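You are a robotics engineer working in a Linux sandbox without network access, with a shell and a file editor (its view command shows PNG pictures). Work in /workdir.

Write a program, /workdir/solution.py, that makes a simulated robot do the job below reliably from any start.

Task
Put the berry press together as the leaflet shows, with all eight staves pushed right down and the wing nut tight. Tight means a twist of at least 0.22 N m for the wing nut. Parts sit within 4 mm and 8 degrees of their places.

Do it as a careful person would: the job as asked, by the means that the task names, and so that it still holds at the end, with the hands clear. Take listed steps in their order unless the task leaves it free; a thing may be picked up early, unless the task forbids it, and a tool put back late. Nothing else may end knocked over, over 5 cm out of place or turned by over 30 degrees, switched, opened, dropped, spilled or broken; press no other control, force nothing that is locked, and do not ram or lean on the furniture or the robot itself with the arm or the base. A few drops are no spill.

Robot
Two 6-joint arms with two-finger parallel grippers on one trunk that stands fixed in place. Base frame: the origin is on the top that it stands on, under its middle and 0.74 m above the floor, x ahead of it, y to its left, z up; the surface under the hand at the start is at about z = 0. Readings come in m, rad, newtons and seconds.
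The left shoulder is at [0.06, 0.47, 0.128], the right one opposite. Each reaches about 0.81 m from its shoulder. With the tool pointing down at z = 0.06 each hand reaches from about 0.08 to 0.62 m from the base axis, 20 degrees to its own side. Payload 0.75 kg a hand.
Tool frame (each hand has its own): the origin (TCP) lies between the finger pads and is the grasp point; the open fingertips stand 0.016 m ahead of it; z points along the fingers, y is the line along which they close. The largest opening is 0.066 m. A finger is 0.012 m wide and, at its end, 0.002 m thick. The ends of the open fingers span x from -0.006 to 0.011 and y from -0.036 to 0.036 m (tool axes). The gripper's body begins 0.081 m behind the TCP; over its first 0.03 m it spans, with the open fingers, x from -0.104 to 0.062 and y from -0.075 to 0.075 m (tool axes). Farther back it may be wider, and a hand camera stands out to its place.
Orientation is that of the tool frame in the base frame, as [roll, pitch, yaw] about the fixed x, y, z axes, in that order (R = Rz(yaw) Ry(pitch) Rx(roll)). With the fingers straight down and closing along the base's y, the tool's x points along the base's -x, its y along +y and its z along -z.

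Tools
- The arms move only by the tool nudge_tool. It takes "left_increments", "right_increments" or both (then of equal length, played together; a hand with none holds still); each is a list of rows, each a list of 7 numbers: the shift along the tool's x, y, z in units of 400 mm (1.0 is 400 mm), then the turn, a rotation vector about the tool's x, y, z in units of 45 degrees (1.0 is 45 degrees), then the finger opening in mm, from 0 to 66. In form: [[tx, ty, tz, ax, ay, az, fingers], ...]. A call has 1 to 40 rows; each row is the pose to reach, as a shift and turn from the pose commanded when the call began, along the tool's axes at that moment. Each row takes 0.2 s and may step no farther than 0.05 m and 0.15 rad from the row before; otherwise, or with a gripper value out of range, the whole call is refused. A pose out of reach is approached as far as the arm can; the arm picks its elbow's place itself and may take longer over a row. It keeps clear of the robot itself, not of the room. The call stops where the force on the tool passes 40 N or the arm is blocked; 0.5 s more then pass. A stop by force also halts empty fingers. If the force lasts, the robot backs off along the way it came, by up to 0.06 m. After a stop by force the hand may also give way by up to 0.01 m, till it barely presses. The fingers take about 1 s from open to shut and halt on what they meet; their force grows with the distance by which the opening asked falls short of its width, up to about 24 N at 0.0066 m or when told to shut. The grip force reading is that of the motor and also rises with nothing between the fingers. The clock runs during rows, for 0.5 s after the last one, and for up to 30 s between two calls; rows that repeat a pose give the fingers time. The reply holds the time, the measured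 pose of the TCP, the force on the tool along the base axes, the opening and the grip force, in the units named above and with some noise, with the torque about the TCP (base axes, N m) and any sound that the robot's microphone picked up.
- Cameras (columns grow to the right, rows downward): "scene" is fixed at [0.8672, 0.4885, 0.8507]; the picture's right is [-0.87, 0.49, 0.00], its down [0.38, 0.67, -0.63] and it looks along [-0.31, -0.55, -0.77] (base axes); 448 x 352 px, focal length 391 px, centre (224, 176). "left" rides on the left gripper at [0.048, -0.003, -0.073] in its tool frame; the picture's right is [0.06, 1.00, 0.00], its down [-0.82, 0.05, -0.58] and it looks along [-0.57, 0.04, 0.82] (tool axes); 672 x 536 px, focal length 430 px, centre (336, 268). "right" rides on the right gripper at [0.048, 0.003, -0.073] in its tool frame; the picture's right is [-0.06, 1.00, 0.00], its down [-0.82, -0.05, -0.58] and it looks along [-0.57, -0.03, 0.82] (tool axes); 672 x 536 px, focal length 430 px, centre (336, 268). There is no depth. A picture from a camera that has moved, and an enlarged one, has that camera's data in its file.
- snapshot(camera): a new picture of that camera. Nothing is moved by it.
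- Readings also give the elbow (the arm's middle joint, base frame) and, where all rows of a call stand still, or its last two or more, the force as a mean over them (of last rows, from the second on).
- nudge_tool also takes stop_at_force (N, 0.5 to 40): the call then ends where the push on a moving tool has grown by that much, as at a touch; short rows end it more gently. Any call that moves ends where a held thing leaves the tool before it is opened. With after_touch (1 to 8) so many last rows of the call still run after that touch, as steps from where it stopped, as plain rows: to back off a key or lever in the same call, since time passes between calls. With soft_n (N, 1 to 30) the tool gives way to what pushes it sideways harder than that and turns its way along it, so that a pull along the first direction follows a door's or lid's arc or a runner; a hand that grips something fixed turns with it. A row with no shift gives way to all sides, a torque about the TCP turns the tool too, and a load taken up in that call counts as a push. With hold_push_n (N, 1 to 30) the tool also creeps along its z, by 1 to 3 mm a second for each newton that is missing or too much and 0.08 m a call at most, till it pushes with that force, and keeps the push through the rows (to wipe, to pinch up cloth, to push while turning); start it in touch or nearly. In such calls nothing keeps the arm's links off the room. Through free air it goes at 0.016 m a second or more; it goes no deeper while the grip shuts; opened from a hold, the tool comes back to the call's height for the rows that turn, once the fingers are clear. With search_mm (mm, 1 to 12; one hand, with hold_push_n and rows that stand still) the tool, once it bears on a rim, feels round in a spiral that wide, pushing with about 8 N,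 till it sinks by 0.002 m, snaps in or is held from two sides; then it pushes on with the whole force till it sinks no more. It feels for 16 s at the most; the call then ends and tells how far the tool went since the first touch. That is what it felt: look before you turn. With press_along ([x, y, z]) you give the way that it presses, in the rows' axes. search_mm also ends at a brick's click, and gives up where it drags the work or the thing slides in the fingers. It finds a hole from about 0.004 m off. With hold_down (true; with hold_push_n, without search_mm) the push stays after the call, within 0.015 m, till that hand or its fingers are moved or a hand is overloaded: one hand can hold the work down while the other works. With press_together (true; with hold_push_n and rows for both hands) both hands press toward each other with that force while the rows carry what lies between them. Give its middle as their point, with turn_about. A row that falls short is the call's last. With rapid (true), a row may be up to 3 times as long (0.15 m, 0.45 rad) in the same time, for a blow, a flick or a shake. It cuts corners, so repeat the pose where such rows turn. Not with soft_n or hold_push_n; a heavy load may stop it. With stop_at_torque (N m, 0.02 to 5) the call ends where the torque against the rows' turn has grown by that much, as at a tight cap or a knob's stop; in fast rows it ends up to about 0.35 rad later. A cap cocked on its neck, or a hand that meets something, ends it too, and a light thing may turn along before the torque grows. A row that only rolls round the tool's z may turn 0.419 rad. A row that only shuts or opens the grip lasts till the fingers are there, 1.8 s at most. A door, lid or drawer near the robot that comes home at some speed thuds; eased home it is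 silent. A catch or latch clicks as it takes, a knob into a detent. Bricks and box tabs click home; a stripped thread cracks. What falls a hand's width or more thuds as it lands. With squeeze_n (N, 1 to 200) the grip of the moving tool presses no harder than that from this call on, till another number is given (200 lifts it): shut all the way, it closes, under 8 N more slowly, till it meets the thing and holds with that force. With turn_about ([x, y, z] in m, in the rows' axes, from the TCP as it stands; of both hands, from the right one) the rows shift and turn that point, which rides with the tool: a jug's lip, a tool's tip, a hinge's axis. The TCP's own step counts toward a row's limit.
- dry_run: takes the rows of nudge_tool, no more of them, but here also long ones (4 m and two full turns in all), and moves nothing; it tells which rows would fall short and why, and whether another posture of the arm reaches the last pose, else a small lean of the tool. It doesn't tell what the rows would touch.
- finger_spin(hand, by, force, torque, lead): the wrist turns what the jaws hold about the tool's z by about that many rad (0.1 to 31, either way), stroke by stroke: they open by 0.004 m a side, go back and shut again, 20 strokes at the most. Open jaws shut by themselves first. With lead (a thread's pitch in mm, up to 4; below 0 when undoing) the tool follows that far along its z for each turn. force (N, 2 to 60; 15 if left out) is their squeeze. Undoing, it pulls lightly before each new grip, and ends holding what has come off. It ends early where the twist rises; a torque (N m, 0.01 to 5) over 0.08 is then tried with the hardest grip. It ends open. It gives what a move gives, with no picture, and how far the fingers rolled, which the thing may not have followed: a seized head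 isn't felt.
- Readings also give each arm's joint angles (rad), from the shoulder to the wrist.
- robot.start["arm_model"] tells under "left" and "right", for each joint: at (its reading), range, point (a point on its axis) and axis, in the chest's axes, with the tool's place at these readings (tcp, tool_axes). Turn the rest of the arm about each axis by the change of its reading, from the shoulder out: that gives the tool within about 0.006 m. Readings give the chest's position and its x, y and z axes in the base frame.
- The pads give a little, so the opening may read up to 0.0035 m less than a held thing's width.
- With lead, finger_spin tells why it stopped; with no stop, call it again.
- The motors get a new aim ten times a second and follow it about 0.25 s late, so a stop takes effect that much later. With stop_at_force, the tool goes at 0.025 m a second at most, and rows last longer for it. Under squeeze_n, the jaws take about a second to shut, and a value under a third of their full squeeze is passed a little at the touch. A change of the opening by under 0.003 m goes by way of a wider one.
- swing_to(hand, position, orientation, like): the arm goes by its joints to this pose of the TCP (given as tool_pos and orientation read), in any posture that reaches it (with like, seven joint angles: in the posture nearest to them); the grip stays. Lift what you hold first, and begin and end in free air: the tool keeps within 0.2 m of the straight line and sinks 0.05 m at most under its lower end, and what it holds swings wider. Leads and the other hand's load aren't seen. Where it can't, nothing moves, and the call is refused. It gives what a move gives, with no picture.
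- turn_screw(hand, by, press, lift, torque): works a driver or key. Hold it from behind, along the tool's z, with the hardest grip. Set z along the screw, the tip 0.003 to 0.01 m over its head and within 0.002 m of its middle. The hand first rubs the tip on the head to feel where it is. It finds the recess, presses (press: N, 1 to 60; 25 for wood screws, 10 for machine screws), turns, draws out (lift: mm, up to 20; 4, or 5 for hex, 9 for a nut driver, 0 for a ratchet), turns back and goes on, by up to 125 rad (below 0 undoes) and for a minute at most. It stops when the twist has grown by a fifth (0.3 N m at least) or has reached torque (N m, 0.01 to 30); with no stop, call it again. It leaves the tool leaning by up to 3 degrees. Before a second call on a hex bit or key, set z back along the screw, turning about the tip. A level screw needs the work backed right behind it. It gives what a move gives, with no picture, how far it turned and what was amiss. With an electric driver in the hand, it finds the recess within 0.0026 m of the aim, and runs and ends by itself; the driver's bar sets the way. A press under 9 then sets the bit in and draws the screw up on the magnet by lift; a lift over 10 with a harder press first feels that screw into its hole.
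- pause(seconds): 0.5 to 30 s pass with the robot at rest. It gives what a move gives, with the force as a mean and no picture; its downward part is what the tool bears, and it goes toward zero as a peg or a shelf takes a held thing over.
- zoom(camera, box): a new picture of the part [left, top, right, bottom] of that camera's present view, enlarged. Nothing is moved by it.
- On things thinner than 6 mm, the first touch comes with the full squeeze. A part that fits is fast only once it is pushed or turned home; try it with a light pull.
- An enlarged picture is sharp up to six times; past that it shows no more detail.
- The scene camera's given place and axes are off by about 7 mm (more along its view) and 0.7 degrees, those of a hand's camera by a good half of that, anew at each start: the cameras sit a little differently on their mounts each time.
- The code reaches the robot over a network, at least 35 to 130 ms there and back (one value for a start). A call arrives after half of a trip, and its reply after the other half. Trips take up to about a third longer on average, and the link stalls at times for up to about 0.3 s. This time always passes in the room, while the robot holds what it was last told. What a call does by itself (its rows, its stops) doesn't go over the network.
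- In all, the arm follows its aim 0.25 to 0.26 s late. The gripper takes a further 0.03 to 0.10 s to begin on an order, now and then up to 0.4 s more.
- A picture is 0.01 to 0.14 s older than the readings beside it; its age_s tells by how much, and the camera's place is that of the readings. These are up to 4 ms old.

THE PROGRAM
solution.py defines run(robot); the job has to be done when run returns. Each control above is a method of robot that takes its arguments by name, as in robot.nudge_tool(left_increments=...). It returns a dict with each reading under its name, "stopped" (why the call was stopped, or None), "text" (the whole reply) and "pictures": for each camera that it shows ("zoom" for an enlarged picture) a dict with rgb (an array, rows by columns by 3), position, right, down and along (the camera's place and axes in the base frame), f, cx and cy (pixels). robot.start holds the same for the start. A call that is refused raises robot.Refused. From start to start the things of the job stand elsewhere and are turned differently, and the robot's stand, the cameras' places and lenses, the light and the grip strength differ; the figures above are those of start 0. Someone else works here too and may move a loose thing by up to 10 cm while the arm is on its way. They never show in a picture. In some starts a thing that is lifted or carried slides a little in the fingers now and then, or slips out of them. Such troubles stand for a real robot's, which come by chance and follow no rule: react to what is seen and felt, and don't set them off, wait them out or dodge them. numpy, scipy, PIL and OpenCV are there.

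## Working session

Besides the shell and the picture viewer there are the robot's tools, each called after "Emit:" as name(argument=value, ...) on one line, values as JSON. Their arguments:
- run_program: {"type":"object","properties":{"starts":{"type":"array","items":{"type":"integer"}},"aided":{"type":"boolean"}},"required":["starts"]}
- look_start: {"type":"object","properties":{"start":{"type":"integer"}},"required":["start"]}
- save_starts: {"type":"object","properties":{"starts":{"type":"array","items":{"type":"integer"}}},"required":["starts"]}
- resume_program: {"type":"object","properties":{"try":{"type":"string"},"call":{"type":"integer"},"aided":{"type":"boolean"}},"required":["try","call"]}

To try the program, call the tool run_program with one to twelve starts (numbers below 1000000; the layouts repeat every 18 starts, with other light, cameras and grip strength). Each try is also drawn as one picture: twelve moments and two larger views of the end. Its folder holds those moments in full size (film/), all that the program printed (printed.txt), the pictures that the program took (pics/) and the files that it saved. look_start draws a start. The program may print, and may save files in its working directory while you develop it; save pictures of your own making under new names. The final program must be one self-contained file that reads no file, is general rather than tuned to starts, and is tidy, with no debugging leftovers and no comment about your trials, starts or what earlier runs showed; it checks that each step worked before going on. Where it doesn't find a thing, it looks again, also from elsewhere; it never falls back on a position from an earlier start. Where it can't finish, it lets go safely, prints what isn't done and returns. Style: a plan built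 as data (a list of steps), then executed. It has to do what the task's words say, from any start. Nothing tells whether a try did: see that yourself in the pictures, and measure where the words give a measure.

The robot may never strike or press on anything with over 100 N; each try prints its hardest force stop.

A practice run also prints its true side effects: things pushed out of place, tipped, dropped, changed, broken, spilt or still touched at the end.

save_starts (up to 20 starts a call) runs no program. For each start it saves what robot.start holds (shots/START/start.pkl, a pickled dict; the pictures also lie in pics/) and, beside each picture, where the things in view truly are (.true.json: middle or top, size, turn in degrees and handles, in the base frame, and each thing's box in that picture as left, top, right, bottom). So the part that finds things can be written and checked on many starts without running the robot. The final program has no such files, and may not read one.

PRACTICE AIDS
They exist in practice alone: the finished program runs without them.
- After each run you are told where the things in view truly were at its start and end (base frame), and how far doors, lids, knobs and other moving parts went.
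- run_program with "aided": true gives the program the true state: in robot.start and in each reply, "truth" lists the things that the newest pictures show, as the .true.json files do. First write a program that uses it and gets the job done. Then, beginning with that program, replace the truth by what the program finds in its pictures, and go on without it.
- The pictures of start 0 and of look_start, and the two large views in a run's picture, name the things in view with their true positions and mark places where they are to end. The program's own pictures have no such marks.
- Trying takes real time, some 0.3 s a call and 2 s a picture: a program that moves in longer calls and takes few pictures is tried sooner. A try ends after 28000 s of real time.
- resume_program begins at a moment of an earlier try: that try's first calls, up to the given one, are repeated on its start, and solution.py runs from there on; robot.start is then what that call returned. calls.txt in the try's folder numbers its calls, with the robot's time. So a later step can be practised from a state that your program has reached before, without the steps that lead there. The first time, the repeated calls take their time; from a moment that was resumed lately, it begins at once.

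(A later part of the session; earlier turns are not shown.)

View /workdir/my/a.png

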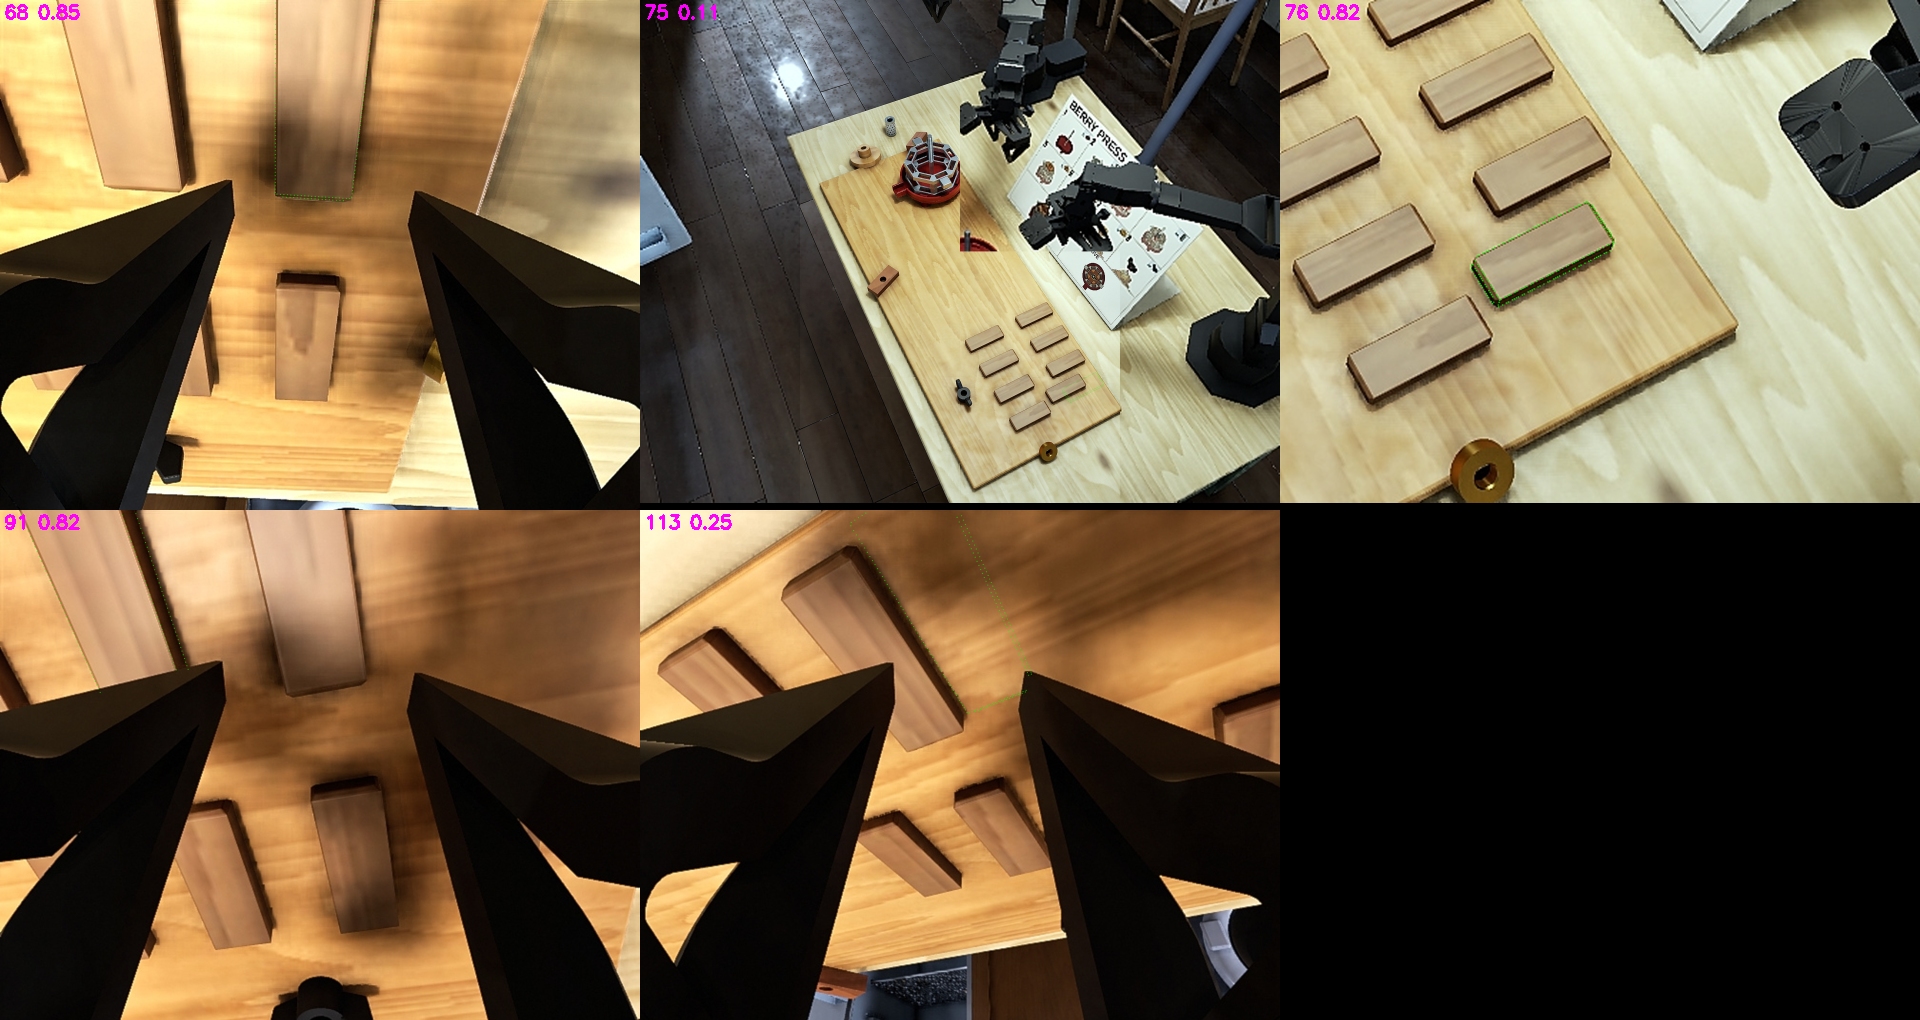

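```bash
cd /workdir && wc -l src/*.py && cat src/k_*.py
```

```text
   124 src/a_geometry.py
   119 src/b_shapes.py
   196 src/c_parts.py
   237 src/d_vision.py
    95 src/e_belief.py
   197 src/f_finding.py
   271 src/g_arm.py
   228 src/h_world.py
   171 src/i_grasps.py
   211 src/j_handling.py
   718 src/k_assembly.py
    50 src/l_plan.py
  2617 total


# ---------------------------------------------------------------- putting the press together

WORKING_REACH = 0.475
ROLL_END = 2.8
PRESSING = 14 * MM            # how far the command leads into a thing for the fingertips to bear on it
TIGHT = 0.33                  # N m as read, which includes the wrist's friction
MOST_SLANT = {CAGE: 4 * DEG, TUBE: 4 * DEG, NUT: 4 * DEG, PLATE: 31 * DEG, BLOCK: 31 * DEG, COLLAR: 31 * DEG}


@dataclass(eq=False)
class Seat:
    """Where a part belongs: a pose in the frame of the pan or the cage."""
    kind: Kind
    base: Kind
    local: np.ndarray
    entry: float              # how high above its seat it meets the mouth that it has to go into or over
    thing: Thing = None
    hold: tuple = None        # the tool's pose in the part's frame as it was let go, and the pinch
    twist: float = 0.0        # the most that the part has borne there


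def on_spindle(kind, bottom, yaw=0.0):
    return Seat(kind, PAN, shift(z=bottom + kind.height(UPRIGHT)) @ turn(EZ, yaw), SPINDLE_TOP - bottom)


def in_slot(number):
    return Seat(STAVE, CAGE, turn(EZ, number * np.pi / 4) @ shift(SLOT_RADIUS, 0, 10 * MM), 60 * MM)


def to_segment(points, a, b):
    """How far points lie from the way from a to b, seen from above."""
    points, way = (points - a)[..., :2], (b - a)[:2]
    return np.linalg.norm(points - np.clip(points @ way / (way @ way + 1e-9), 0, 1)[..., None] * way, axis=-1)


class Assembly(Handling):
    def __init__(self, robot):
        super().__init__(robot)
        self.pan, self.cage = self.all(PAN)[0], self.all(CAGE)[0]
        self.helper, self.builder = self.arms
        self.site = self.meeting = None

    def loose(self, kind=None):
        return [t for t in self.things if not t.fitted and t is not self.pan and kind in (None, t.kind)]

    def survey(self):
        """Finds the parts, and learns how each hand truly stands."""
        self.find_board()
        for arm in self.arms:
            self.rest(arm)
        self.discover(self.mosaic(self.cells()), self.scene, self.cells(), self.things)
        staves = [t.position for t in self.all(STAVE) if t.found]
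        if not staves or not self.pan.found:
            self.search([self.pan, self.all(STAVE)[0]])
            staves = [t.position for t in self.all(STAVE) if t.found]
        self.helper, self.builder = sorted(self.arms, key=lambda arm: norm(arm.shoulder - np.mean(staves, 0)))
        for arm, place in ((self.helper, np.mean(staves, 0)), (self.builder, self.pan.position + 0.1 * self.builder.side * EY)):
            view = self.inspect(arm, place * [1, 1, 0], landmarks=5)
            if view:
                self.discover(view, arm.camera, self.cells(place, 0.2), self.things)
            self.rest(arm)
        self.search(self.things)

    # ---- room to work

    def standing(self, thing):
        """What a hand has to mind as it gets a thing, the arms aside."""
        return self.obstacles(thing, *self.arms)

    def hinders(self, kind, points, site):
        """Whether a thing with these points would be in the way of the pan, or of a hand beside the press."""
        start, spout = self.pan.position, self.pan.pose[:3, :3] @ [0, -0.09, 0]
        for offset, radius, height in ((0 * spout, PAN_RADIUS + 10 * MM, 0), (spout, 35 * MM, 32 * MM)):
            way = to_segment(points, start + offset, site + offset)
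            nearing = way < to_segment(points, start + offset, start + offset) - 2 * MM
            if ((way < radius) & nearing & (points[:, 2] > height)).any():
                return True
        return kind is not CAGE and norm((points.mean(0) - site)[:2]) < 0.15

    def is_gettable(self, thing, obstacles, arms=None):
        return any(next(free_grasps(arm, thing, obstacles, lambda g: release_pose(thing.kind, g.held) is not None, 24), None)
                   for arm in arms or self.arms)

    def choose_site(self):
        """A place on the board where the builder reaches all round the press, and what must be moved beforehand."""
        options, leaflet = [], Obstacles([(LEAFLET, self.leaflet)], self.board.pose)
        for x, y in itertools.product(np.arange(-0.09, 0.091, 0.015), np.arange(-0.33, 0.331, 0.015)):
            site = apply(self.board.pose, [x, y, BOARD_TOP])
            if 0.36 < norm((site - self.builder.shoulder)[:2]) < WORKING_REACH:
                blockers = [t for t in self.loose() if self.hinders(t.kind, apply(t.pose, t.shape.corners), site)]
                cramped = sum(not self.works_at(self.builder, site + [*p, 0.07], leaflet) for p in circle(0.06, 6))
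                cost = 0.5 * norm(site - self.pan.position) + 0.12 * len(blockers) + 1.5 * max(0, 0.22 - abs(site[1]))
                options.append((cost + 0.5 * cramped, site, blockers))
        late = [t for t in self.loose() if t.kind not in (STAVE, CAGE) and self.is_gettable(t, leaflet)]
        choices, is_movable = [], functools.cache(lambda thing: self.is_gettable(thing, self.standing(thing)))
        for _, self.site, blockers in sorted(options, key=lambda option: option[0])[:80:3]:
            if all(self.free_spots(thing, self.builder) for thing in blockers):
                later = Obstacles([(PRESS, shift(*self.site)), (LEAFLET, self.leaflet)], self.board.pose)
                blockers += [t for t in late if t not in blockers and not self.is_gettable(t, later)]
                movable = list(filter(is_movable, blockers))
                choices.append((len(blockers) - len(movable), self.site, movable))
                if len(movable) == len(blockers):
                    break
        if not choices:
            raise Trouble("there is no room to work in")
        _, self.site, movable = min(choices, key=lambda choice: choice[0])
        return sorted(movable, key=lambda thing: -thing.shape.radius)

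    def works_at(self, arm, spot, obstacles):
        """Whether an arm has the reach and the room to point straight down at a spot."""
        T = pose(spot + 0.03 * EZ, turn(EZ, heading_of(spot - arm.shoulder)) @ pose(axes=DOWN))
        joints = [arm.joints_for(moved(T, rise * EZ), 0.1) for rise in (0, STAND_OFF)]
        return all(q is not None for q in joints) and obstacles.gap(arm.bodies(joints[0])[3:]) > 12 * MM

    def free_spots(self, thing, taker):
        """Level places [(cost, point)] with room round them; the best are where the taker reaches from straight above."""
        radius = {CAGE: 66 * MM, TUBE: 13 * MM}.get(thing.kind, thing.shape.radius)
        grid = np.array([[x, y, 0] for x in np.arange(-0.42, 0.14, 0.015) for y in np.arange(-0.54, 0.55, 0.015)])
        spots = apply(self.board.pose, grid[np.abs(grid[:, 1]) + radius < 0.575])
        reaches = np.linalg.norm((spots - taker.shoulder)[:, :2], axis=1)
        outside, obstacles = beyond_board(self.board.pose, spots), self.standing(thing)
        others = obstacles.points
        gaps = KDTree(others[:, :2]).query(spots[:, :2])[0] - radius
        tall = KDTree(others[others[:, 2] > 0.08, :2]).query(spots[:, :2])[0]
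        usable = (reaches > 0.17 + radius) & (gaps > 18 * MM) & ((outside > radius + 0.01) | (outside < -0.5 * radius - 0.012))
        to_site = np.linalg.norm(spots - self.site, axis=1)
        costs = (0.5 * np.linalg.norm(spots - thing.position, axis=1) + 0.3 * to_site + 4 * np.maximum(0, 0.055 - gaps)
                 + 3 * np.maximum(0, 0.13 - tall) + 3 * np.maximum(0, 0.33 - reaches) + 2 * np.maximum(0, reaches - 0.54)
                 + sum(0.5 * (np.linalg.norm((spots - p)[:, :2], axis=1) < 0.04) for p in thing.left_at))
        ring = np.c_[circle(radius + 6 * MM, 12), np.full(12, 0.05)]
        free = [k for k in np.argsort(costs) if usable[k] and not self.hinders(thing.kind, spots[k] + ring, self.site)]
        for rank, k in enumerate(free):
            if rank > 150 or not self.works_at(taker, spots[k], obstacles):
                costs[k] += 0.2 + 1.5 * to_site[k]
        return [(costs[k], spots[k] + EZ * self.level(spots[k])) for k in sorted(free, key=lambda k: costs[k])]

    def table_plan(self, arm, thing, held, width, spots, suits=lambda goal: True):
        """The best (cost, pose) in which an arm that holds a thing like this can let go of it at one of the spots."""
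        way, obstacles, near = release_pose(thing.kind, held), self.standing(thing), []
        if way is None:
            return None
        reach = 0.6 + HAND * norm((way @ held)[:2, 2])
        for cost, p in spots:
            if len(near) < 14 and norm((p - arm.shoulder)[:2]) < reach - 0.025 and all(norm(p - n) > 25 * MM for _, n in near):
                near.append((cost, p))

        def fits(goal, bodies):
            return (obstacles.gap(bodies) > 9 * MM and obstacles.gap([(thing.shape, goal)]) > 12 * MM
                    and obstacles.height(bodies) > 0 and arm.joints_for(goal @ held @ shift(z=-STAND_OFF), 0.05) is not None
                    and not self.hinders(thing.kind, apply(goal, thing.shape.corners), self.site) and suits(goal))

        goals = [(3 * cost, shift(*p + EZ * (thing.kind.height(way) + 3 * MM)) @ turn(EZ, yaw) @ way)
                 for cost, p in near for yaw in np.arange(24) * 15 * DEG]
        return best_goal(arm, held, width + 14 * MM, goals, (0, 0.042), fits)

    def set_aside(self, arm, taker):
        """Puts what an arm holds on the table so that the taker can get at it, if need be by way of the taker's hand."""
        thing, checks = arm.held, itertools.count()

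        def suits(goal):
            there = SimpleNamespace(kind=thing.kind, shape=thing.shape, pose=self.fallen_flat(thing.kind, goal))
            return next(checks) < 12 and self.is_gettable(there, self.standing(thing), [taker])

        task = arm, thing, inv(thing.local), arm.hold.width, self.free_spots(thing, taker)
        plan = self.table_plan(*task, suits)
        if plan is None and arm is self.helper and taker is self.builder and not taker.held and self.hand_over():
            self.rest(arm)
            return self.set_aside(taker, taker)
        plan = plan or self.table_plan(*task)
        if plan is None:
            raise Trouble(f"there is no place to put the {thing.kind.name} down")
        self.put_down(arm, plan[1])

    def empty_hands(self, arms):
        for arm in arms:
            if arm.held:
                self.set_aside(arm, self.builder)

    def relay(self, thing, taker):
        """Moves a thing towards where the taker gets it from straight above, the right way up and out of the way."""
        spots, options = self.free_spots(thing, taker), []
        for arm in self.arms:
            tried = set()

            def style(grasp):
                return round(slant(thing.kind, grasp.held) / (15 * DEG)), grasp.held[2, 0] > 0

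            for grasp in free_grasps(arm, thing, self.standing(thing),
                                     lambda g: style(g) not in tried and release_pose(thing.kind, g.held) is not None):
                tried.add(style(grasp))
                plan = self.table_plan(arm, thing, grasp.held, grasp.pinch.width, spots)
                if plan:
                    on_its_side = abs(plan[1][2, :3] @ thing.kind.rests[0][2, :3]) < 0.5
                    options.append((plan[0] + 0.5 * grasp.cost + 3 * on_its_side, arm, grasp))
        if not options:
            return self.rake(thing)
        _, arm, grasp = min(options, key=lambda option: option[0])
        self.make_way(arm)
        self.pick(arm, thing, grasp)
        self.set_aside(arm, taker)

    def touching_pose(self, arm, point, obstacles):
        """The steepest pose in which the shut fingertips can bear on a point, or None."""
        outward = heading_of(point - arm.shoulder)
        for pitch, swing in itertools.product(np.arange(10, 66, 2.5) * DEG, np.array([0, 20, -20]) * DEG):
            axes = turn(EZ, outward + swing) @ turn(EY, -pitch) @ pose(axes=DOWN)
            T = shift(*point) @ axes @ shift(-PAD_MIDDLE - 5 * MM, 0, -FINGER_TIP)
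            joints = [arm.joints_for(moved(T, rise * EZ), 0.02) for rise in (0, HOVER, -PRESSING)]
            if all(q is not None for q in joints) and self.clearance(arm, joints[0], obstacles, 0) > 2 * MM:
                return T
        return None

    def raking_plans(self, arm, thing):
        """Strokes [(cost, pose of the tool, offset)] that draw a thing nearer, with the shut fingertips on top of it."""
        obstacles, outward = self.standing(thing), heading_of(thing.position - arm.shoulder)
        skin = apply(thing.pose, thing.shape.skin)
        top = np.r_[thing.position[:2], skin[np.linalg.norm((skin - thing.position)[:, :2], axis=1) < 7 * MM, 2].max()]
        face = skin[skin[:, 2] > top[2] - 1 * MM]
        rim = face[np.linalg.norm(face - arm.shoulder, axis=1).argmin()]
        touches = [(share, self.touching_pose(arm, top + share * (rim - top), obstacles)) for share in (0, 0.35, 0.7)]
        for (share, T), swing, length in itertools.product(touches, np.array([0, 25, -25, 50, -50]) * DEG, (0.08, 0.04)):
            stroke = rot(EZ * (outward + swing)) @ (-length * EX)
            q = None if T is None else arm.joints_for(moved(T, stroke), 0.02)
            if (q is not None and self.clearance(arm, q, obstacles, 0) > 2 * MM
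                    and self.level(skin + stroke).max() <= self.level(skin).max()
                    and all(obstacles.gap([(thing.shape, moved(thing.pose, k * stroke))]) > 3 * MM for k in (0.5, 1))):
                yield T[2, 2] + share + 0.5 * abs(swing) - 10 * length, T, stroke

    def rake(self, thing):
        """Draws a thing that no hand can take hold of towards one of the arms."""
        options = [(*plan, arm) for arm in self.arms for plan in self.raking_plans(arm, thing)]
        if not options:
            raise Trouble(f"neither hand can get at the {thing.kind.name}")
        _, T, stroke, arm = min(options, key=lambda option: option[0])
        start = thing.position
        self.make_way(arm)
        arm.opening = 30 * MM
        self.travel(arm, T @ shift(z=-STAND_OFF), T[:3, 2])
        if not self.sight(arm, thing):
            raise Trouble(f"the {thing.kind.name} is not where it was")
        arm.set_opening(0)
        T = moved(T, thing.position - start)
        ends = [moved(T, offset) for offset in (HOVER * EZ / 2, -PRESSING * EZ, stroke - PRESSING * EZ, stroke + HOVER * EZ)]
        self.travel(arm, ends[0])
        arm.follow([q for a, b in itertools.pairwise(ends) for q in arm.line(a, b, 4 * MM)], free=False)
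        self.withdraw(arm, -STAND_OFF * T[:3, 2])
        thing.put(self.fallen_flat(thing.kind, moved(thing.pose, stroke)), spread_of(np.array([6, 6, 1]) * MM, 5 * DEG))
        arm.set_opening(30 * MM)
< truncated lines 265-422 >
...close_in(taker, thing.pose @ taken)
        self.shut_on(taker, thing, spot)
        giver.held = None
        giver.set_opening(giver.hold.width + 18 * MM)
        self.withdraw(giver, -0.06 * giver.pose[:3, 2])
        self.see_held(taker.snapshot(), taker)
        return True

    def fetch_stave(self):
        """The helper picks a stave up and holds it out, and the builder takes it by its end."""
        giver = self.helper
        if not giver.held:
            if not any(t.found for t in self.loose(STAVE)):
                self.search(self.loose(STAVE)[:1])
            stave = min((t for t in self.loose(STAVE) if t.found), key=lambda t: norm(t.position - giver.shoulder))
            grasps = free_grasps(giver, stave, self.standing(stave), lambda g: g.held[2, 0] * g.pinch.centre[2] < 0)
            grasp = next((g for g in itertools.islice(grasps, 6) if self.meeting_plan(stave, g.held, g.pinch.width)), None)
            if grasp is None:
                self.relay(stave, giver)
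                raise Trouble("a stave had to be moved first")
            self.pick(giver, stave, grasp)
        if not self.hand_over():
            self.set_aside(giver, giver)
            raise Trouble("the stave cannot be handed over as it is held")

    # ---- fitting a part

    def see_press(self, view, camera, without=()):
        """Learns where the press stands, from its pan, its cage and the topmost of the parts on its spindle."""
        parts = [t for t in self.things if (t.fitted or t is self.pan) and t not in without]
        marks = [t for t in parts if t.kind in (PAN, CAGE)]
        marks += sorted((t for t in parts if t.kind not in (PAN, CAGE, STAVE)), key=lambda t: t.position[2])[-2:]
        slips = [spread_of(np.array([size, size, 0]) * MM, np.array([0, 0, size]) * DEG) for size in (1.5, 7)]
        self.see(view, camera, self.pan, 0.36, slips, parts, learn=False)
        return any([self.see(view, camera, mark, 0.4, group=[t for t in parts if t is mark or t.parent is mark is self.cage])
                    for mark in marks])

    def peer(self, arm):
        """Looks at the press from the side on which the held part hides the least of it, and comes back."""
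        here, obstacles, view = arm.pose_at(arm.goal), self.obstacles(arm, arm.held), arm.snapshot()
        marks = [t.body for t in (self.pan, self.cage) if t.fitted or t is self.pan]

        def shown(T):
            view.camera = T @ arm.camera.local
            hand = hand_bodies(T, arm.width) + [(arm.held.shape, T @ arm.held.local)]
            return sum(len(visible_edges(view, *mark, hand + marks)[0]) for mark in marks)

        sides = [moved(here, np.r_[offset, 20 * MM]) for offset in circle(75 * MM, 8)]
        sides = [T for T in sides if arm.joints_for(T, 0.05) is not None and self.clearance(arm, arm.must_reach(T), obstacles) > 10 * MM]
        if not sides:
            return False
        self.travel(arm, max(sides, key=shown))
        if not self.see_press(arm.snapshot(), arm.camera):
            return False
        self.travel(arm, here)
        return True

    def line_up(self, seat, local, rise):
        """Brings the held part to hover straight above its seat."""
        arm, thing, base = self.builder, self.builder.held, self.base_of(seat)
        for _ in range(3):
            view = arm.snapshot()
            self.make_out(view, arm)
            if not self.see_press(view, arm.camera) and not self.peer(arm):
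                self.pan.found = False
                raise Trouble("the press is not where it was")
            T = moved(base.pose @ local @ inv(thing.local), rise * EZ)
            foot = apply(inv(arm.pose), thing.position - EZ * thing.kind.height(UPRIGHT))
            miss = arm.miss(T, foot, EZ)
            arm.settle(T, -EZ, foot, 0.8 * MM)
            if miss < 4 * MM:
                return

    def lower(self, distance, pace):
        arm = self.builder
        goals = arm.onward(-distance * EZ, pace)
        arm.follow(goals + goals[-1:], free=False)
        self.check_hold(arm)

    def rise_of(self, seat, thing):
        return thing.position[2] - (self.base_of(seat).pose @ seat.local)[2, 3]

    def stir(self, seat, rise, widths):
        """Leads the hand round in ever wider circles while it presses on, until the held part has sunk below a rise."""
        arm, thing = self.builder, self.builder.held
        middle, last = arm.pose_at(arm.goal), 0
        for width in widths:
            if self.rise_of(seat, thing) < rise:
                break
            ring = np.c_[circle(1, 9), np.zeros(9)] * np.linspace((last + width) / 2, width, 9)[:, None] * MM
            arm.follow([arm.must_reach(moved(middle, offset)) for offset in ring], free=False)
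            last = width
        if last:
            arm.follow([arm.must_reach(middle)] * 2, free=False)
        return self.rise_of(seat, thing) < rise

    def enter(self, seat, local):
        """Gets the held part into its mouth, lining it up anew whenever it catches."""
        arm, thing = self.builder, self.builder.held
        for _ in range(4):
            self.line_up(seat, local, seat.entry + 6 * MM)
            self.lower(self.rise_of(seat, thing) - seat.entry + 9 * MM, 3 * MM)
            if self.start_thread(seat) if seat.kind is NUT else self.stir(seat, seat.entry - 4.5 * MM, (3, 4.5, 6, 7.5)):
                return
            self.withdraw(arm, 22 * MM * EZ)
        raise Trouble(f"the {thing.kind.name} does not go in")

    def take_back(self, seat):
        """Takes hold again of a part that is not well seated, and draws it out."""
        arm, thing, (held, spot) = self.builder, seat.thing, seat.hold
        arm.opening = spot.width + 9 * MM
        self.travel(arm, thing.pose @ held @ shift(z=-0.6 * STAND_OFF), (thing.pose @ held)[:3, 2])
        self.close_in(arm, thing.pose @ held)
        self.shut_on(arm, thing, spot)
        seat.thing, thing.fitted = None, False
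        self.withdraw(arm, (seat.entry + 18 * MM - self.rise_of(seat, thing)) * EZ)

    def fit_part(self, seat):
        arm = self.builder
        self.find_press()
        if seat.thing:
            self.take_back(seat)
        if not arm.held:
            self.fetch_stave() if seat.kind is STAVE else self.fetch(seat)
        thing, base = arm.held, self.base_of(seat)
        plan = self.seat_plan(seat, thing, inv(thing.local), arm.hold.width)
        if plan is None:
            self.set_aside(arm, self.helper if seat.kind is STAVE else arm)
            raise Trouble(f"the {thing.kind.name} cannot be fitted as it is held")
        local, drop = plan

        def above(rise):
            return moved(base.pose @ local @ inv(thing.local), rise * EZ)

        if seat.kind is NUT:
            local = local @ turn(EZ, ROLL_END - arm.side * arm.must_reach(above(0))[5])
        if seat.kind is CAGE and norm((thing.position - base.position)[:2]) > 15 * MM:
            self.travel(arm, above(SPINDLE_TOP - PAN_FLOOR + 12 * MM))
            arm.follow(arm.line(arm.pose_at(arm.goal), above(seat.entry + 20 * MM), 15 * MM))
        elif seat.kind is not CAGE:
            self.travel(arm, above(seat.entry + 13 * MM))
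        seat.hold = inv(thing.local), arm.hold
        try:
            self.enter(seat, local)
            if seat.kind is not NUT:
                self.lower(self.rise_of(seat, thing) - drop + 4 * MM, 7 * MM)
                self.stir(seat, drop + 2.5 * MM, (3, 5))
            self.check_hold(arm)
            seat.hold = inv(thing.local), arm.hold
            self.let_go(arm, 7 * MM if seat.kind is not NUT else 14 * MM, base)
        except Slip as slip:
            print(f"{slip} above its seat")
        seat.thing, thing.fitted, thing.found = thing, True, True
        if seat.kind is not NUT:
            thing.put(base.pose @ local, spread_of(np.array([1.2, 1.2, 1]) * MM, np.array([1.5, 1.5, 3]) * DEG), base)
        self.withdraw(arm, EZ * max(0.045, SPINDLE_TOP + 0.045 - arm.position[2] if seat.kind is not STAVE else 0))

    def find_press(self):
        """Finds the pan anew, with all that is in it, if it was not where it should be."""
        if self.pan.found:
            return
        parts = [t for t in self.things if t.fitted]
        self.empty_hands(self.arms)
        try:
            for part in parts:
                part.found = False
            self.search([self.pan])
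        finally:
            for part in parts:
                part.found = True
        if not parts and norm((self.pan.position - self.site)[:2]) > 30 * MM:
            self.bring_pan()

    def misfit(self, seat):
        """How far a fitted part is beside and above its place, and how far it is tilted and turned in all."""
        off = inv(seat.local) @ seat.thing.local
        turned = min(norm(rotvec(off @ like)) for like in seat.kind.likes(120))
        return norm(off[:2, 3]), off[2, 3], angle_between(off[:3, 2] * np.sign(off[2, 2]), EZ), turned

    def is_seated(self, seat):
        """Looks at a fitted part, from elsewhere too if need be; one that is not to be seen there counts as lost."""
        arm, thing = self.builder, seat.thing
        if thing is None:
            return False
        slips = [spread_of(np.array([1, 1, 2]) * MM * size, np.array([1.5, 1.5, 3]) * DEG * size) for size in (1.5, 4)]
        for again in (False, True):
            view = self.inspect(arm, thing.position) if again else arm.snapshot()
            if view:
                self.see_press(view, arm.camera, [thing])
                if self.see(view, arm.camera, thing, 0.45, slips):
                    break
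        else:
            seat.thing, thing.fitted, thing.found = None, False, False
            thing.attach(None)
            return False
        beside, above, tilt, turned = self.misfit(seat)
        if seat.kind is NUT:
            return beside < 3 * MM and above < seat.entry and tilt < 5 * DEG
        return beside < 3.6 * MM and above < 2.5 * MM and turned < 6.5 * DEG and (seat.kind is not CAGE or tilt < 2 * DEG)

    # ---- the wing nut

    def twist(self, angle, pace=0.125, **options):
        """Turns the held nut clockwise about its own axis; returns whether the twist rose."""
        arm = self.builder
        start = arm.pose_at(arm.goal)
        axis = apply(start, arm.held.local[:3, 3])
        angles = np.linspace(0, angle, 2 + int(abs(angle) / pace))[1:]
        goals = [arm.must_reach(shift(*axis) @ turn(EZ, -a) @ shift(*-axis) @ start) for a in angles]
        return arm.follow(goals + goals[-1:], free=False, **options)["stopped"]

    def roll_left(self):
        return ROLL_END + self.builder.side * self.builder.goal[5]

    def start_thread(self, seat):
        """Turns the nut that rests on the spindle's end, and tries with a light pull whether it has taken."""
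        arm = self.builder
        self.twist(self.roll_left(), stop_at_torque=0.25)
        height = arm.position[2]
        self.lower(arm.pose_at(arm.goal)[2, 3] - height - 12 * MM, 4 * MM)
        taken = arm.position[2] - height < 4 * MM
        if taken:
            arm.relax()
        return taken

    def grip_nut(self, nut):
        """Turns the open hand back as far as it can, and takes the nut by its body, between the wings."""
        arm = self.builder
        centre = apply(nut.pose, NUT_BODY.centre)
        grips = []
        for yaw in np.r_[-24:25:6, 156:205:6] * DEG:
            across = rot(EZ * (heading_of(nut.pose[:, 1]) + yaw)) @ EX
            T = shift(*centre - NUT_BODY.centre) @ tool_at(NUT_BODY, -EZ, across)
            q = arm.joints_for(T)
            if q is not None and abs(q[5]) < ROLL_END:
                grips.append((-arm.side * q[5] + 0.01 * abs(wrap(yaw, np.pi)), T, q))
        if not grips:
            raise Trouble("the wing nut is out of reach")
        _, T, q = min(grips, key=lambda grip: grip[0])
        arm.opening = NUT_BODY.width + 14 * MM
        if norm((arm.position - T[:3, 3])[:2]) < 12 * MM and arm.in_step:
            arm.roll_to(q[5])
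        else:
            self.travel(arm, moved(T, 40 * MM * EZ))
        self.close_in(arm, T)
        self.shut_on(arm, nut, replace(NUT_BODY, across=nut.pose[:3, :3].T @ T[:3, 1]))

    def release_nut(self, seat):
        arm, nut = self.builder, self.builder.held
        stands = pose([*self.pan.position[:2], nut.position[2]], turn(EZ, heading_of(nut.pose[:, 0])))
        self.let_go(arm, 14 * MM)
        nut.put(stands, spread_of(np.array([0.3, 0.3, 1]) * MM, np.array([0.5, 0.5, 4]) * DEG), self.pan)
        self.withdraw(arm, 42 * MM * EZ)
        view = arm.snapshot()
        self.see_press(view, arm.camera, [nut])
        self.see(view, arm.camera, nut, 0.4, [spread_of(np.array([0, 0, size]) * MM, np.array([0, 0, 8 * size]) * DEG) for size in (1, 4)])

    def snug(self, seat):
        """Adds to the twist by small steps until it is ample, or the wrist turns on without it."""
        arm = self.builder
        start = arm.q[5]
        for _ in range(12):
            self.twist(0.022)
            seat.twist = max(seat.twist, arm.wrench[5])
            if seat.twist > 1.2 * TIGHT or abs(arm.q[5] - start) > 0.15:
                break
        arm.relax()

    def screw_down(self, seat):
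        """Runs the nut down stroke by stroke, slowly as it nears the collar, and tightens it."""
        arm, nut = self.builder, seat.thing
        for _ in range(20):
            if arm.held:
                self.release_nut(seat)
            if self.is_tight(seat):
                return
            near = self.rise_of(seat, nut) < 2.8 * MM
            self.grip_nut(nut)
            self.lower(2 * MM, 2 * MM)
            if self.twist(self.roll_left(), 0.05 if near else 0.125, stop_at_torque=0.2) and self.rise_of(seat, nut) < 4 * MM:
                self.snug(seat)
        raise Trouble("it does not come tight")

    def is_tight(self, seat):
        return seat.twist > TIGHT and self.rise_of(seat, seat.thing) < 3 * MM

    # ---- troubles, and the end

    def recover(self):
        """Notes what has left the fingers, takes empty hands out of the way, and looks at the table again."""
        for arm in self.arms:
            with suppress(Trouble):
                self.check_hold(arm)
            with suppress(Trouble):
                if not arm.held:
                    arm.set_opening(max(arm.opening, 12 * MM))
                    self.rest(arm)
        self.take_stock()

    def stand_back(self):
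        """Lets go of whatever is still in the fingers, where it is safe, and folds both arms away."""
        for arm in self.arms:
            if arm.held and arm.held.fitted:
                self.let_go(arm, 14 * MM, self.pan)
                self.withdraw(arm, 45 * MM * EZ)
        self.empty_hands(self.arms)
        for arm in (self.builder, self.helper):
            self.rest(arm)

    def hands_are_clear(self):
        return all(not arm.held and self.clearance(arm, arm.q, self.obstacles(arm)) > 5 * MM for arm in self.arms)
```

```bash
cd /workdir && cat src/j_*.py src/l_*.py
```

```text
# ---------------------------------------------------------------- moving things about

HOVER = 25 * MM
LIFTS = sorted(itertools.product((0, 0.05, 0.1, 0.17, 0.27), repeat=2), key=sum)


class Handling(World):
    """Carrying, picking, putting down and searching, with either arm."""

    def clearance(self, arm, q, obstacles, opening=None):
        bodies = arm.bodies(q, max(arm.width, arm.opening) if opening is None else opening)
        if arm.held:
            bodies.append((arm.held.shape, bodies[2][1] @ arm.held.local))
        return min(obstacles.gap(bodies), obstacles.height(bodies))

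    def route(self, arm, goal):
        """Goals that lead the arm to other joint angles, over whatever is in between."""
        obstacles = self.obstacles(arm, arm.held)
        ends = [(self.clearance(arm, q, obstacles), arm.pose_at(q)) for q in (arm.q, goal)]

        def is_free(q, growth, ample):
            away = [step_between(T, arm.pose_at(q)) for _, T in ends]
            need = min(gap - 2.5 * MM + growth * (norm(s[:3]) + 0.1 * norm(s[3:])) for (gap, _), s in zip(ends, away))
            return self.clearance(arm, q, obstacles) >= min(need, ample)

        for room, (first, last) in itertools.product(((0.08, 22 * MM), (0.01, 10 * MM)), LIFTS):
            corners = [arm.q, arm.raised(arm.q, first), arm.raised(goal, last), goal]
            legs = [(a, b) for a, b in itertools.pairwise(corners) if norm(a - b) > 1e-6]
            if all(is_free(q, *room) for a, b in legs for q in arm.sweep(a, b, 0.02)):
                return [q for a, b in legs for q in arm.sweep(a, b, 0.03 if arm.held else 0.042)]
        raise Trouble(f"the {arm.name} arm finds no free way")

    def travel(self, arm, T, direction=-EZ):
        """Takes the tool to T by a free way, arriving along a direction."""
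        if not arm.in_step:
            arm.regain_step()
        arrival = arm.run_up(T, direction)
        arm.follow(self.route(arm, arrival[0]) + arrival[1:])
        self.check_hold(arm)

    def rest(self, arm):
        """Folds the arm away at its own side of the table."""
        T = pose(arm.shoulder + [0.25, 0.03 * arm.side, 0.15], DOWN)
        if norm(arm.position - T[:3, 3]) > 0.04:
            self.travel(arm, T)

    def make_way(self, arm):
        self.rest(next(other for other in self.arms if other is not arm))

    def withdraw(self, arm, *offsets):
        """Moves the tool off in a straight line, by the first of the offsets that is within reach."""
        for offset in offsets:
            if arm.joints_for(moved(arm.pose_at(arm.goal), offset)) is not None:
                goals = arm.onward(offset, 12 * MM)
                arm.follow(goals + goals[-1:], free=False)
                return
        arm.follow(arm.sweep(arm.goal, arm.raised(arm.goal, 0.05), 0.015), free=False)

    # ---- looking for things

    def survey_poses(self, arm, place):
        """Poses from which the hand's camera looks down at a place, the steepest first."""
        heading = heading_of(place - arm.shoulder)
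        for distance, pitch in itertools.product((0.3, 0.38), np.arange(-15, 36, 10) * DEG):
            axes = turn(EZ, heading) @ turn(EY, -pitch) @ pose(axes=DOWN)
            sight = arm.mount[:3, 3] + distance * np.array([-np.sin(17 * DEG), 0, np.cos(17 * DEG)])
            T = pose(place - axes[:3, :3] @ sight, axes)
            q = arm.joints_for(T, 0.1)
            if q is not None and self.clearance(arm, q, self.obstacles(arm, arm.held)) > 25 * MM:
                yield T

    def inspect(self, arm, place, without=(), landmarks=3):
        """Brings the hand's camera over a place and takes a picture; None if it cannot get there."""
        T = next(self.survey_poses(arm, place), None)
        if T is None:
            return None
        self.travel(arm, T)
        return self.look(arm, without, landmarks)

    def nearest_arm(self, place):
        return min(self.arms, key=lambda arm: norm(arm.shoulder - place) + 9 * bool(arm.held))

    def search(self, things):
        """Looks for things that are not found, farther and farther afield and from more sides."""
        def missing():
            return [thing for thing in things if not thing.found]

        for thing in missing():
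            if thing.seen:
                self.discover(self.zoom(thing.position, 0.3), self.scene, self.cells(thing.position, 0.11), [thing])
        if missing():
            for arm in self.arms:
                self.rest(arm)
            self.discover(self.mosaic(self.cells()), self.scene, self.cells(), missing())
        places = apply(self.board.pose, [[x, y, 0] for y in (0.27, -0.33, -0.02) for x in (-0.1, 0.08)])
        for leniency, place in itertools.product((0, 0.1), [t.position for t in missing() if t.seen] + list(places)):
            if not missing():
                return
            arm = self.nearest_arm(place)
            self.make_way(arm)
            view = self.inspect(arm, place)
            if view:
                self.discover(view, arm.camera, self.cells(place, 0.2), missing(), leniency)
        if missing():
            raise Trouble(f"the {missing()[0].kind.name} is not to be found")

    def sight(self, arm, thing, shifted=2 * MM):
        """Learns with the hand's camera just where a loose thing is; False if it is not where it was."""
        view = self.look(arm, [thing])
        thing.loosen(spread_of(np.array([shifted, shifted, 0.5 * MM]), np.array([1, 1, 3]) * DEG))
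        if self.see(view, arm.camera, thing, 0.5):
            self.ground(thing)
            return True
        thing.found = False
        self.discover(view, arm.camera, self.cells(thing.position, 0.11), [thing])
        return False

    def take_stock(self):
        """Looks whether the loose things still lie where they did, and finds anew those that plainly do not."""
        things = [t for t in self.things if t.found and t.parent is None and t.kind is not PAN]
        view = self.mosaic([t.position for t in things]) if things else None
        for thing in things:
            match = self.match(view, self.scene, thing, [thing.body], self.bodies([thing]), spread_of(1.5 * MM, 2 * DEG))
            if match.count > 50 and match.score < 0.3:
                thing.found = False
                self.discover(self.zoom(thing.position, 0.3), self.scene, self.cells(thing.position, 0.11), [thing])

    # ---- holding things

    def shut_on(self, arm, thing, spot):
        """Shuts the fingers on a thing, which comes to lie square and midway between them."""
        T, opening = thing.pose, arm.opening
        arm.set_opening(0)
        if not -4.5 * MM < arm.width - spot.width < 2.5 * MM:
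            width = arm.width
            arm.set_opening(opening)
            self.withdraw(arm, -STAND_OFF * arm.pose[:3, 2])
            thing.loosen(spread_of(np.array([4, 4, 1]) * MM, np.array([2, 2, 8]) * DEG))
            raise Trouble(f"the fingers missed the {thing.kind.name}, shutting to {width / MM:.0f} mm")
        tool, centre, across = arm.pose, apply(T, spot.centre), T[:3, :3] @ spot.across
        y = tool[:3, 1]
        squared = pose(centre - y * (y @ (centre - tool[:3, 3])), aligning(across * np.sign(across @ y), y)) @ pose(-centre)
        thing.put(squared @ T, spread_of(np.array([1.5, 0.6, 1.5]) * MM, np.array([1.5, 3, 1.5]) * DEG, tool), arm)
        arm.held, arm.hold = thing, spot

    def check_hold(self, arm):
        if arm.held and arm.width < arm.hold.width - 6 * MM:
            thing, arm.held = arm.held, None
            thing.attach(None)
            thing.found = False
            raise Slip(f"the {thing.kind.name} slipped out of the fingers")

    def see_held(self, view, arm):
        """Learns how the held thing lies in the fingers, where it may have slid or swung; False if it is not made out."""
        thing = arm.held
        about = carry(apply(thing.pose, arm.hold.centre), thing.position)
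        slip = about @ spread_of(np.array([1, 0.2, 1]) * MM, np.array([0.4, 2, 0.4]) * DEG, arm.pose) @ about.T
        thing.loosen(0.2 ** 2 * slip)
        return self.see(view, arm.camera, thing, 0.3 if thing.kind is NUT else 0.42, (1.5 ** 2 * slip, 6 ** 2 * slip))

    def let_go(self, arm, wider, parent=None):
        thing, arm.held = arm.held, None
        thing.attach(parent)
        arm.set_opening(arm.hold.width + wider)

    def close_in(self, arm, T):
        """Moves the open fingers in along their length, to T."""
        near, back = T @ shift(z=-0.45 * STAND_OFF), T @ shift(z=-6 * MM)
        arm.follow(arm.line(arm.pose_at(arm.goal), near, 12 * MM) + arm.line(near, T, 6 * MM) + [arm.must_reach(T)])
        if norm(arm.position - T[:3, 3]) > 2 * MM:
            arm.follow(arm.line(T, back) + arm.line(back, T, 2.5 * MM))

    def pick(self, arm, thing, grasp):
        arm.opening = grasp.opening
        planned = thing.pose @ grasp.tool
        self.travel(arm, planned @ shift(z=-STAND_OFF), planned[:3, 2])
        if not self.sight(arm, thing):
            raise Trouble(f"the {thing.kind.name} is not where it was")
        grasp = free_grasp(arm, thing, replace(grasp, pinch=replace(grasp.pinch, give=4 * MM)), self.obstacles(arm, thing), -1 * MM)
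        if grasp is None or norm(step_between(thing.pose @ grasp.tool @ shift(z=-STAND_OFF), arm.pose)[:3]) > 25 * MM:
            raise Trouble(f"the {thing.kind.name} lies otherwise than it seemed")
        self.close_in(arm, thing.pose @ grasp.tool)
        self.shut_on(arm, thing, grasp.pinch)
        self.withdraw(arm, 45 * MM * EZ, 30 * MM * (EZ - arm.pose[:3, 2]))
        self.check_hold(arm)

    def put_down(self, arm, goal):
        """Sets the held thing on the table with the pose goal, which may be tilted so that it falls flat."""
        thing = arm.held
        self.travel(arm, moved(goal @ inv(thing.local), HOVER * EZ))
        self.see_held(self.look(arm), arm)
        T = goal @ inv(thing.local)
        obstacles, opening = self.obstacles(arm, thing), arm.hold.width + 14 * MM
        T = moved(T, -EZ * min(obstacles.height([(thing.shape, moved(goal, 0.03 * EZ))]) - 0.029,
                               obstacles.height(hand_bodies(moved(T, 0.03 * EZ), opening)) - 0.03))
        arm.follow(arm.line(arm.pose_at(arm.goal), T, 6 * MM) + [arm.must_reach(T)], free=False)
        self.check_hold(arm)
        self.let_go(arm, 14 * MM)
        thing.left_at.append(thing.position)
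        self.withdraw(arm, -STAND_OFF * T[:3, 2], STAND_OFF * EZ)
        flat = self.fallen_flat(thing.kind, thing.pose)
        doubt = 2 * MM + norm(rotvec(inv(flat) @ thing.pose)) * thing.shape.radius / 3
        thing.put(flat, spread_of(np.array([doubt, doubt, 0.5 * MM]), np.array([1, 1, 5]) * DEG))
        self.sight(arm, thing)

    def fallen_flat(self, kind, T):
        up = max((sign * T[:3, :3] @ kind.rests[0][2, :3] for sign in (1, -1)), key=lambda v: v[2])
        flat = aligning(up if up[2] > 0.5 else unit(EZ - up[2] * up), EZ) @ T[:3, :3]
        return pose([*T[:2, 3], self.level(T[:3, 3]) + kind.height(flat)], flat)


# ---------------------------------------------------------------- the plan

@dataclass
class Step:
    name: str
    do: Callable
    worked: Callable
    arguments: tuple = ()


def make_plan():
    nut = on_spindle(NUT, PAN_FLOOR + 126 * MM)
    seats = [("the cage", Seat(CAGE, PAN, shift(z=PAN_FLOOR + 30 * MM), 10 * MM))]
    seats += [(f"stave {number + 1}", in_slot(number)) for number in range(8)]
    seats += [("the drain tube", on_spindle(TUBE, PAN_FLOOR)),
              ("the pressing plate", on_spindle(PLATE, PAN_FLOOR + 50 * MM)),
              ("the lower block", on_spindle(BLOCK, PAN_FLOOR + 84 * MM)),
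              ("the upper block", on_spindle(BLOCK, PAN_FLOOR + 100 * MM, np.pi / 2)),
              ("the thrust collar", on_spindle(COLLAR, PAN_FLOOR + 116 * MM)),
              ("the wing nut", nut)]
    return [Step("find the parts", Assembly.survey, lambda job: all(thing.found for thing in job.things)),
            Step("bring the pan within reach", Assembly.bring_pan, Assembly.pan_is_near),
            *[Step(f"fit {name}", Assembly.fit_part, Assembly.is_seated, (seat,)) for name, seat in seats],
            Step("tighten the wing nut", Assembly.screw_down, Assembly.is_tight, (nut,)),
            Step("take the hands away", Assembly.stand_back, Assembly.hands_are_clear)]


def carry_out(job, step, tries=8):
    for _ in range(tries):
        try:
            step.do(job, *step.arguments)
            if step.worked(job, *step.arguments):
                return True
            print(f"{step.name}: not right yet")
        except (Trouble, ValueError) as trouble:
            print(f"{step.name}: {trouble}")
            job.recover()
    return False


def run(robot):
    job, plan = Assembly(robot), make_plan()
    for number, step in enumerate(plan):
        if not carry_out(job, step):
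            carry_out(job, plan[-1], 2)
            print("Not done:", "; ".join(left.name for left in plan[number:-1]) or step.name)
            return
    print("The press is together and the wing nut is tight.")
```

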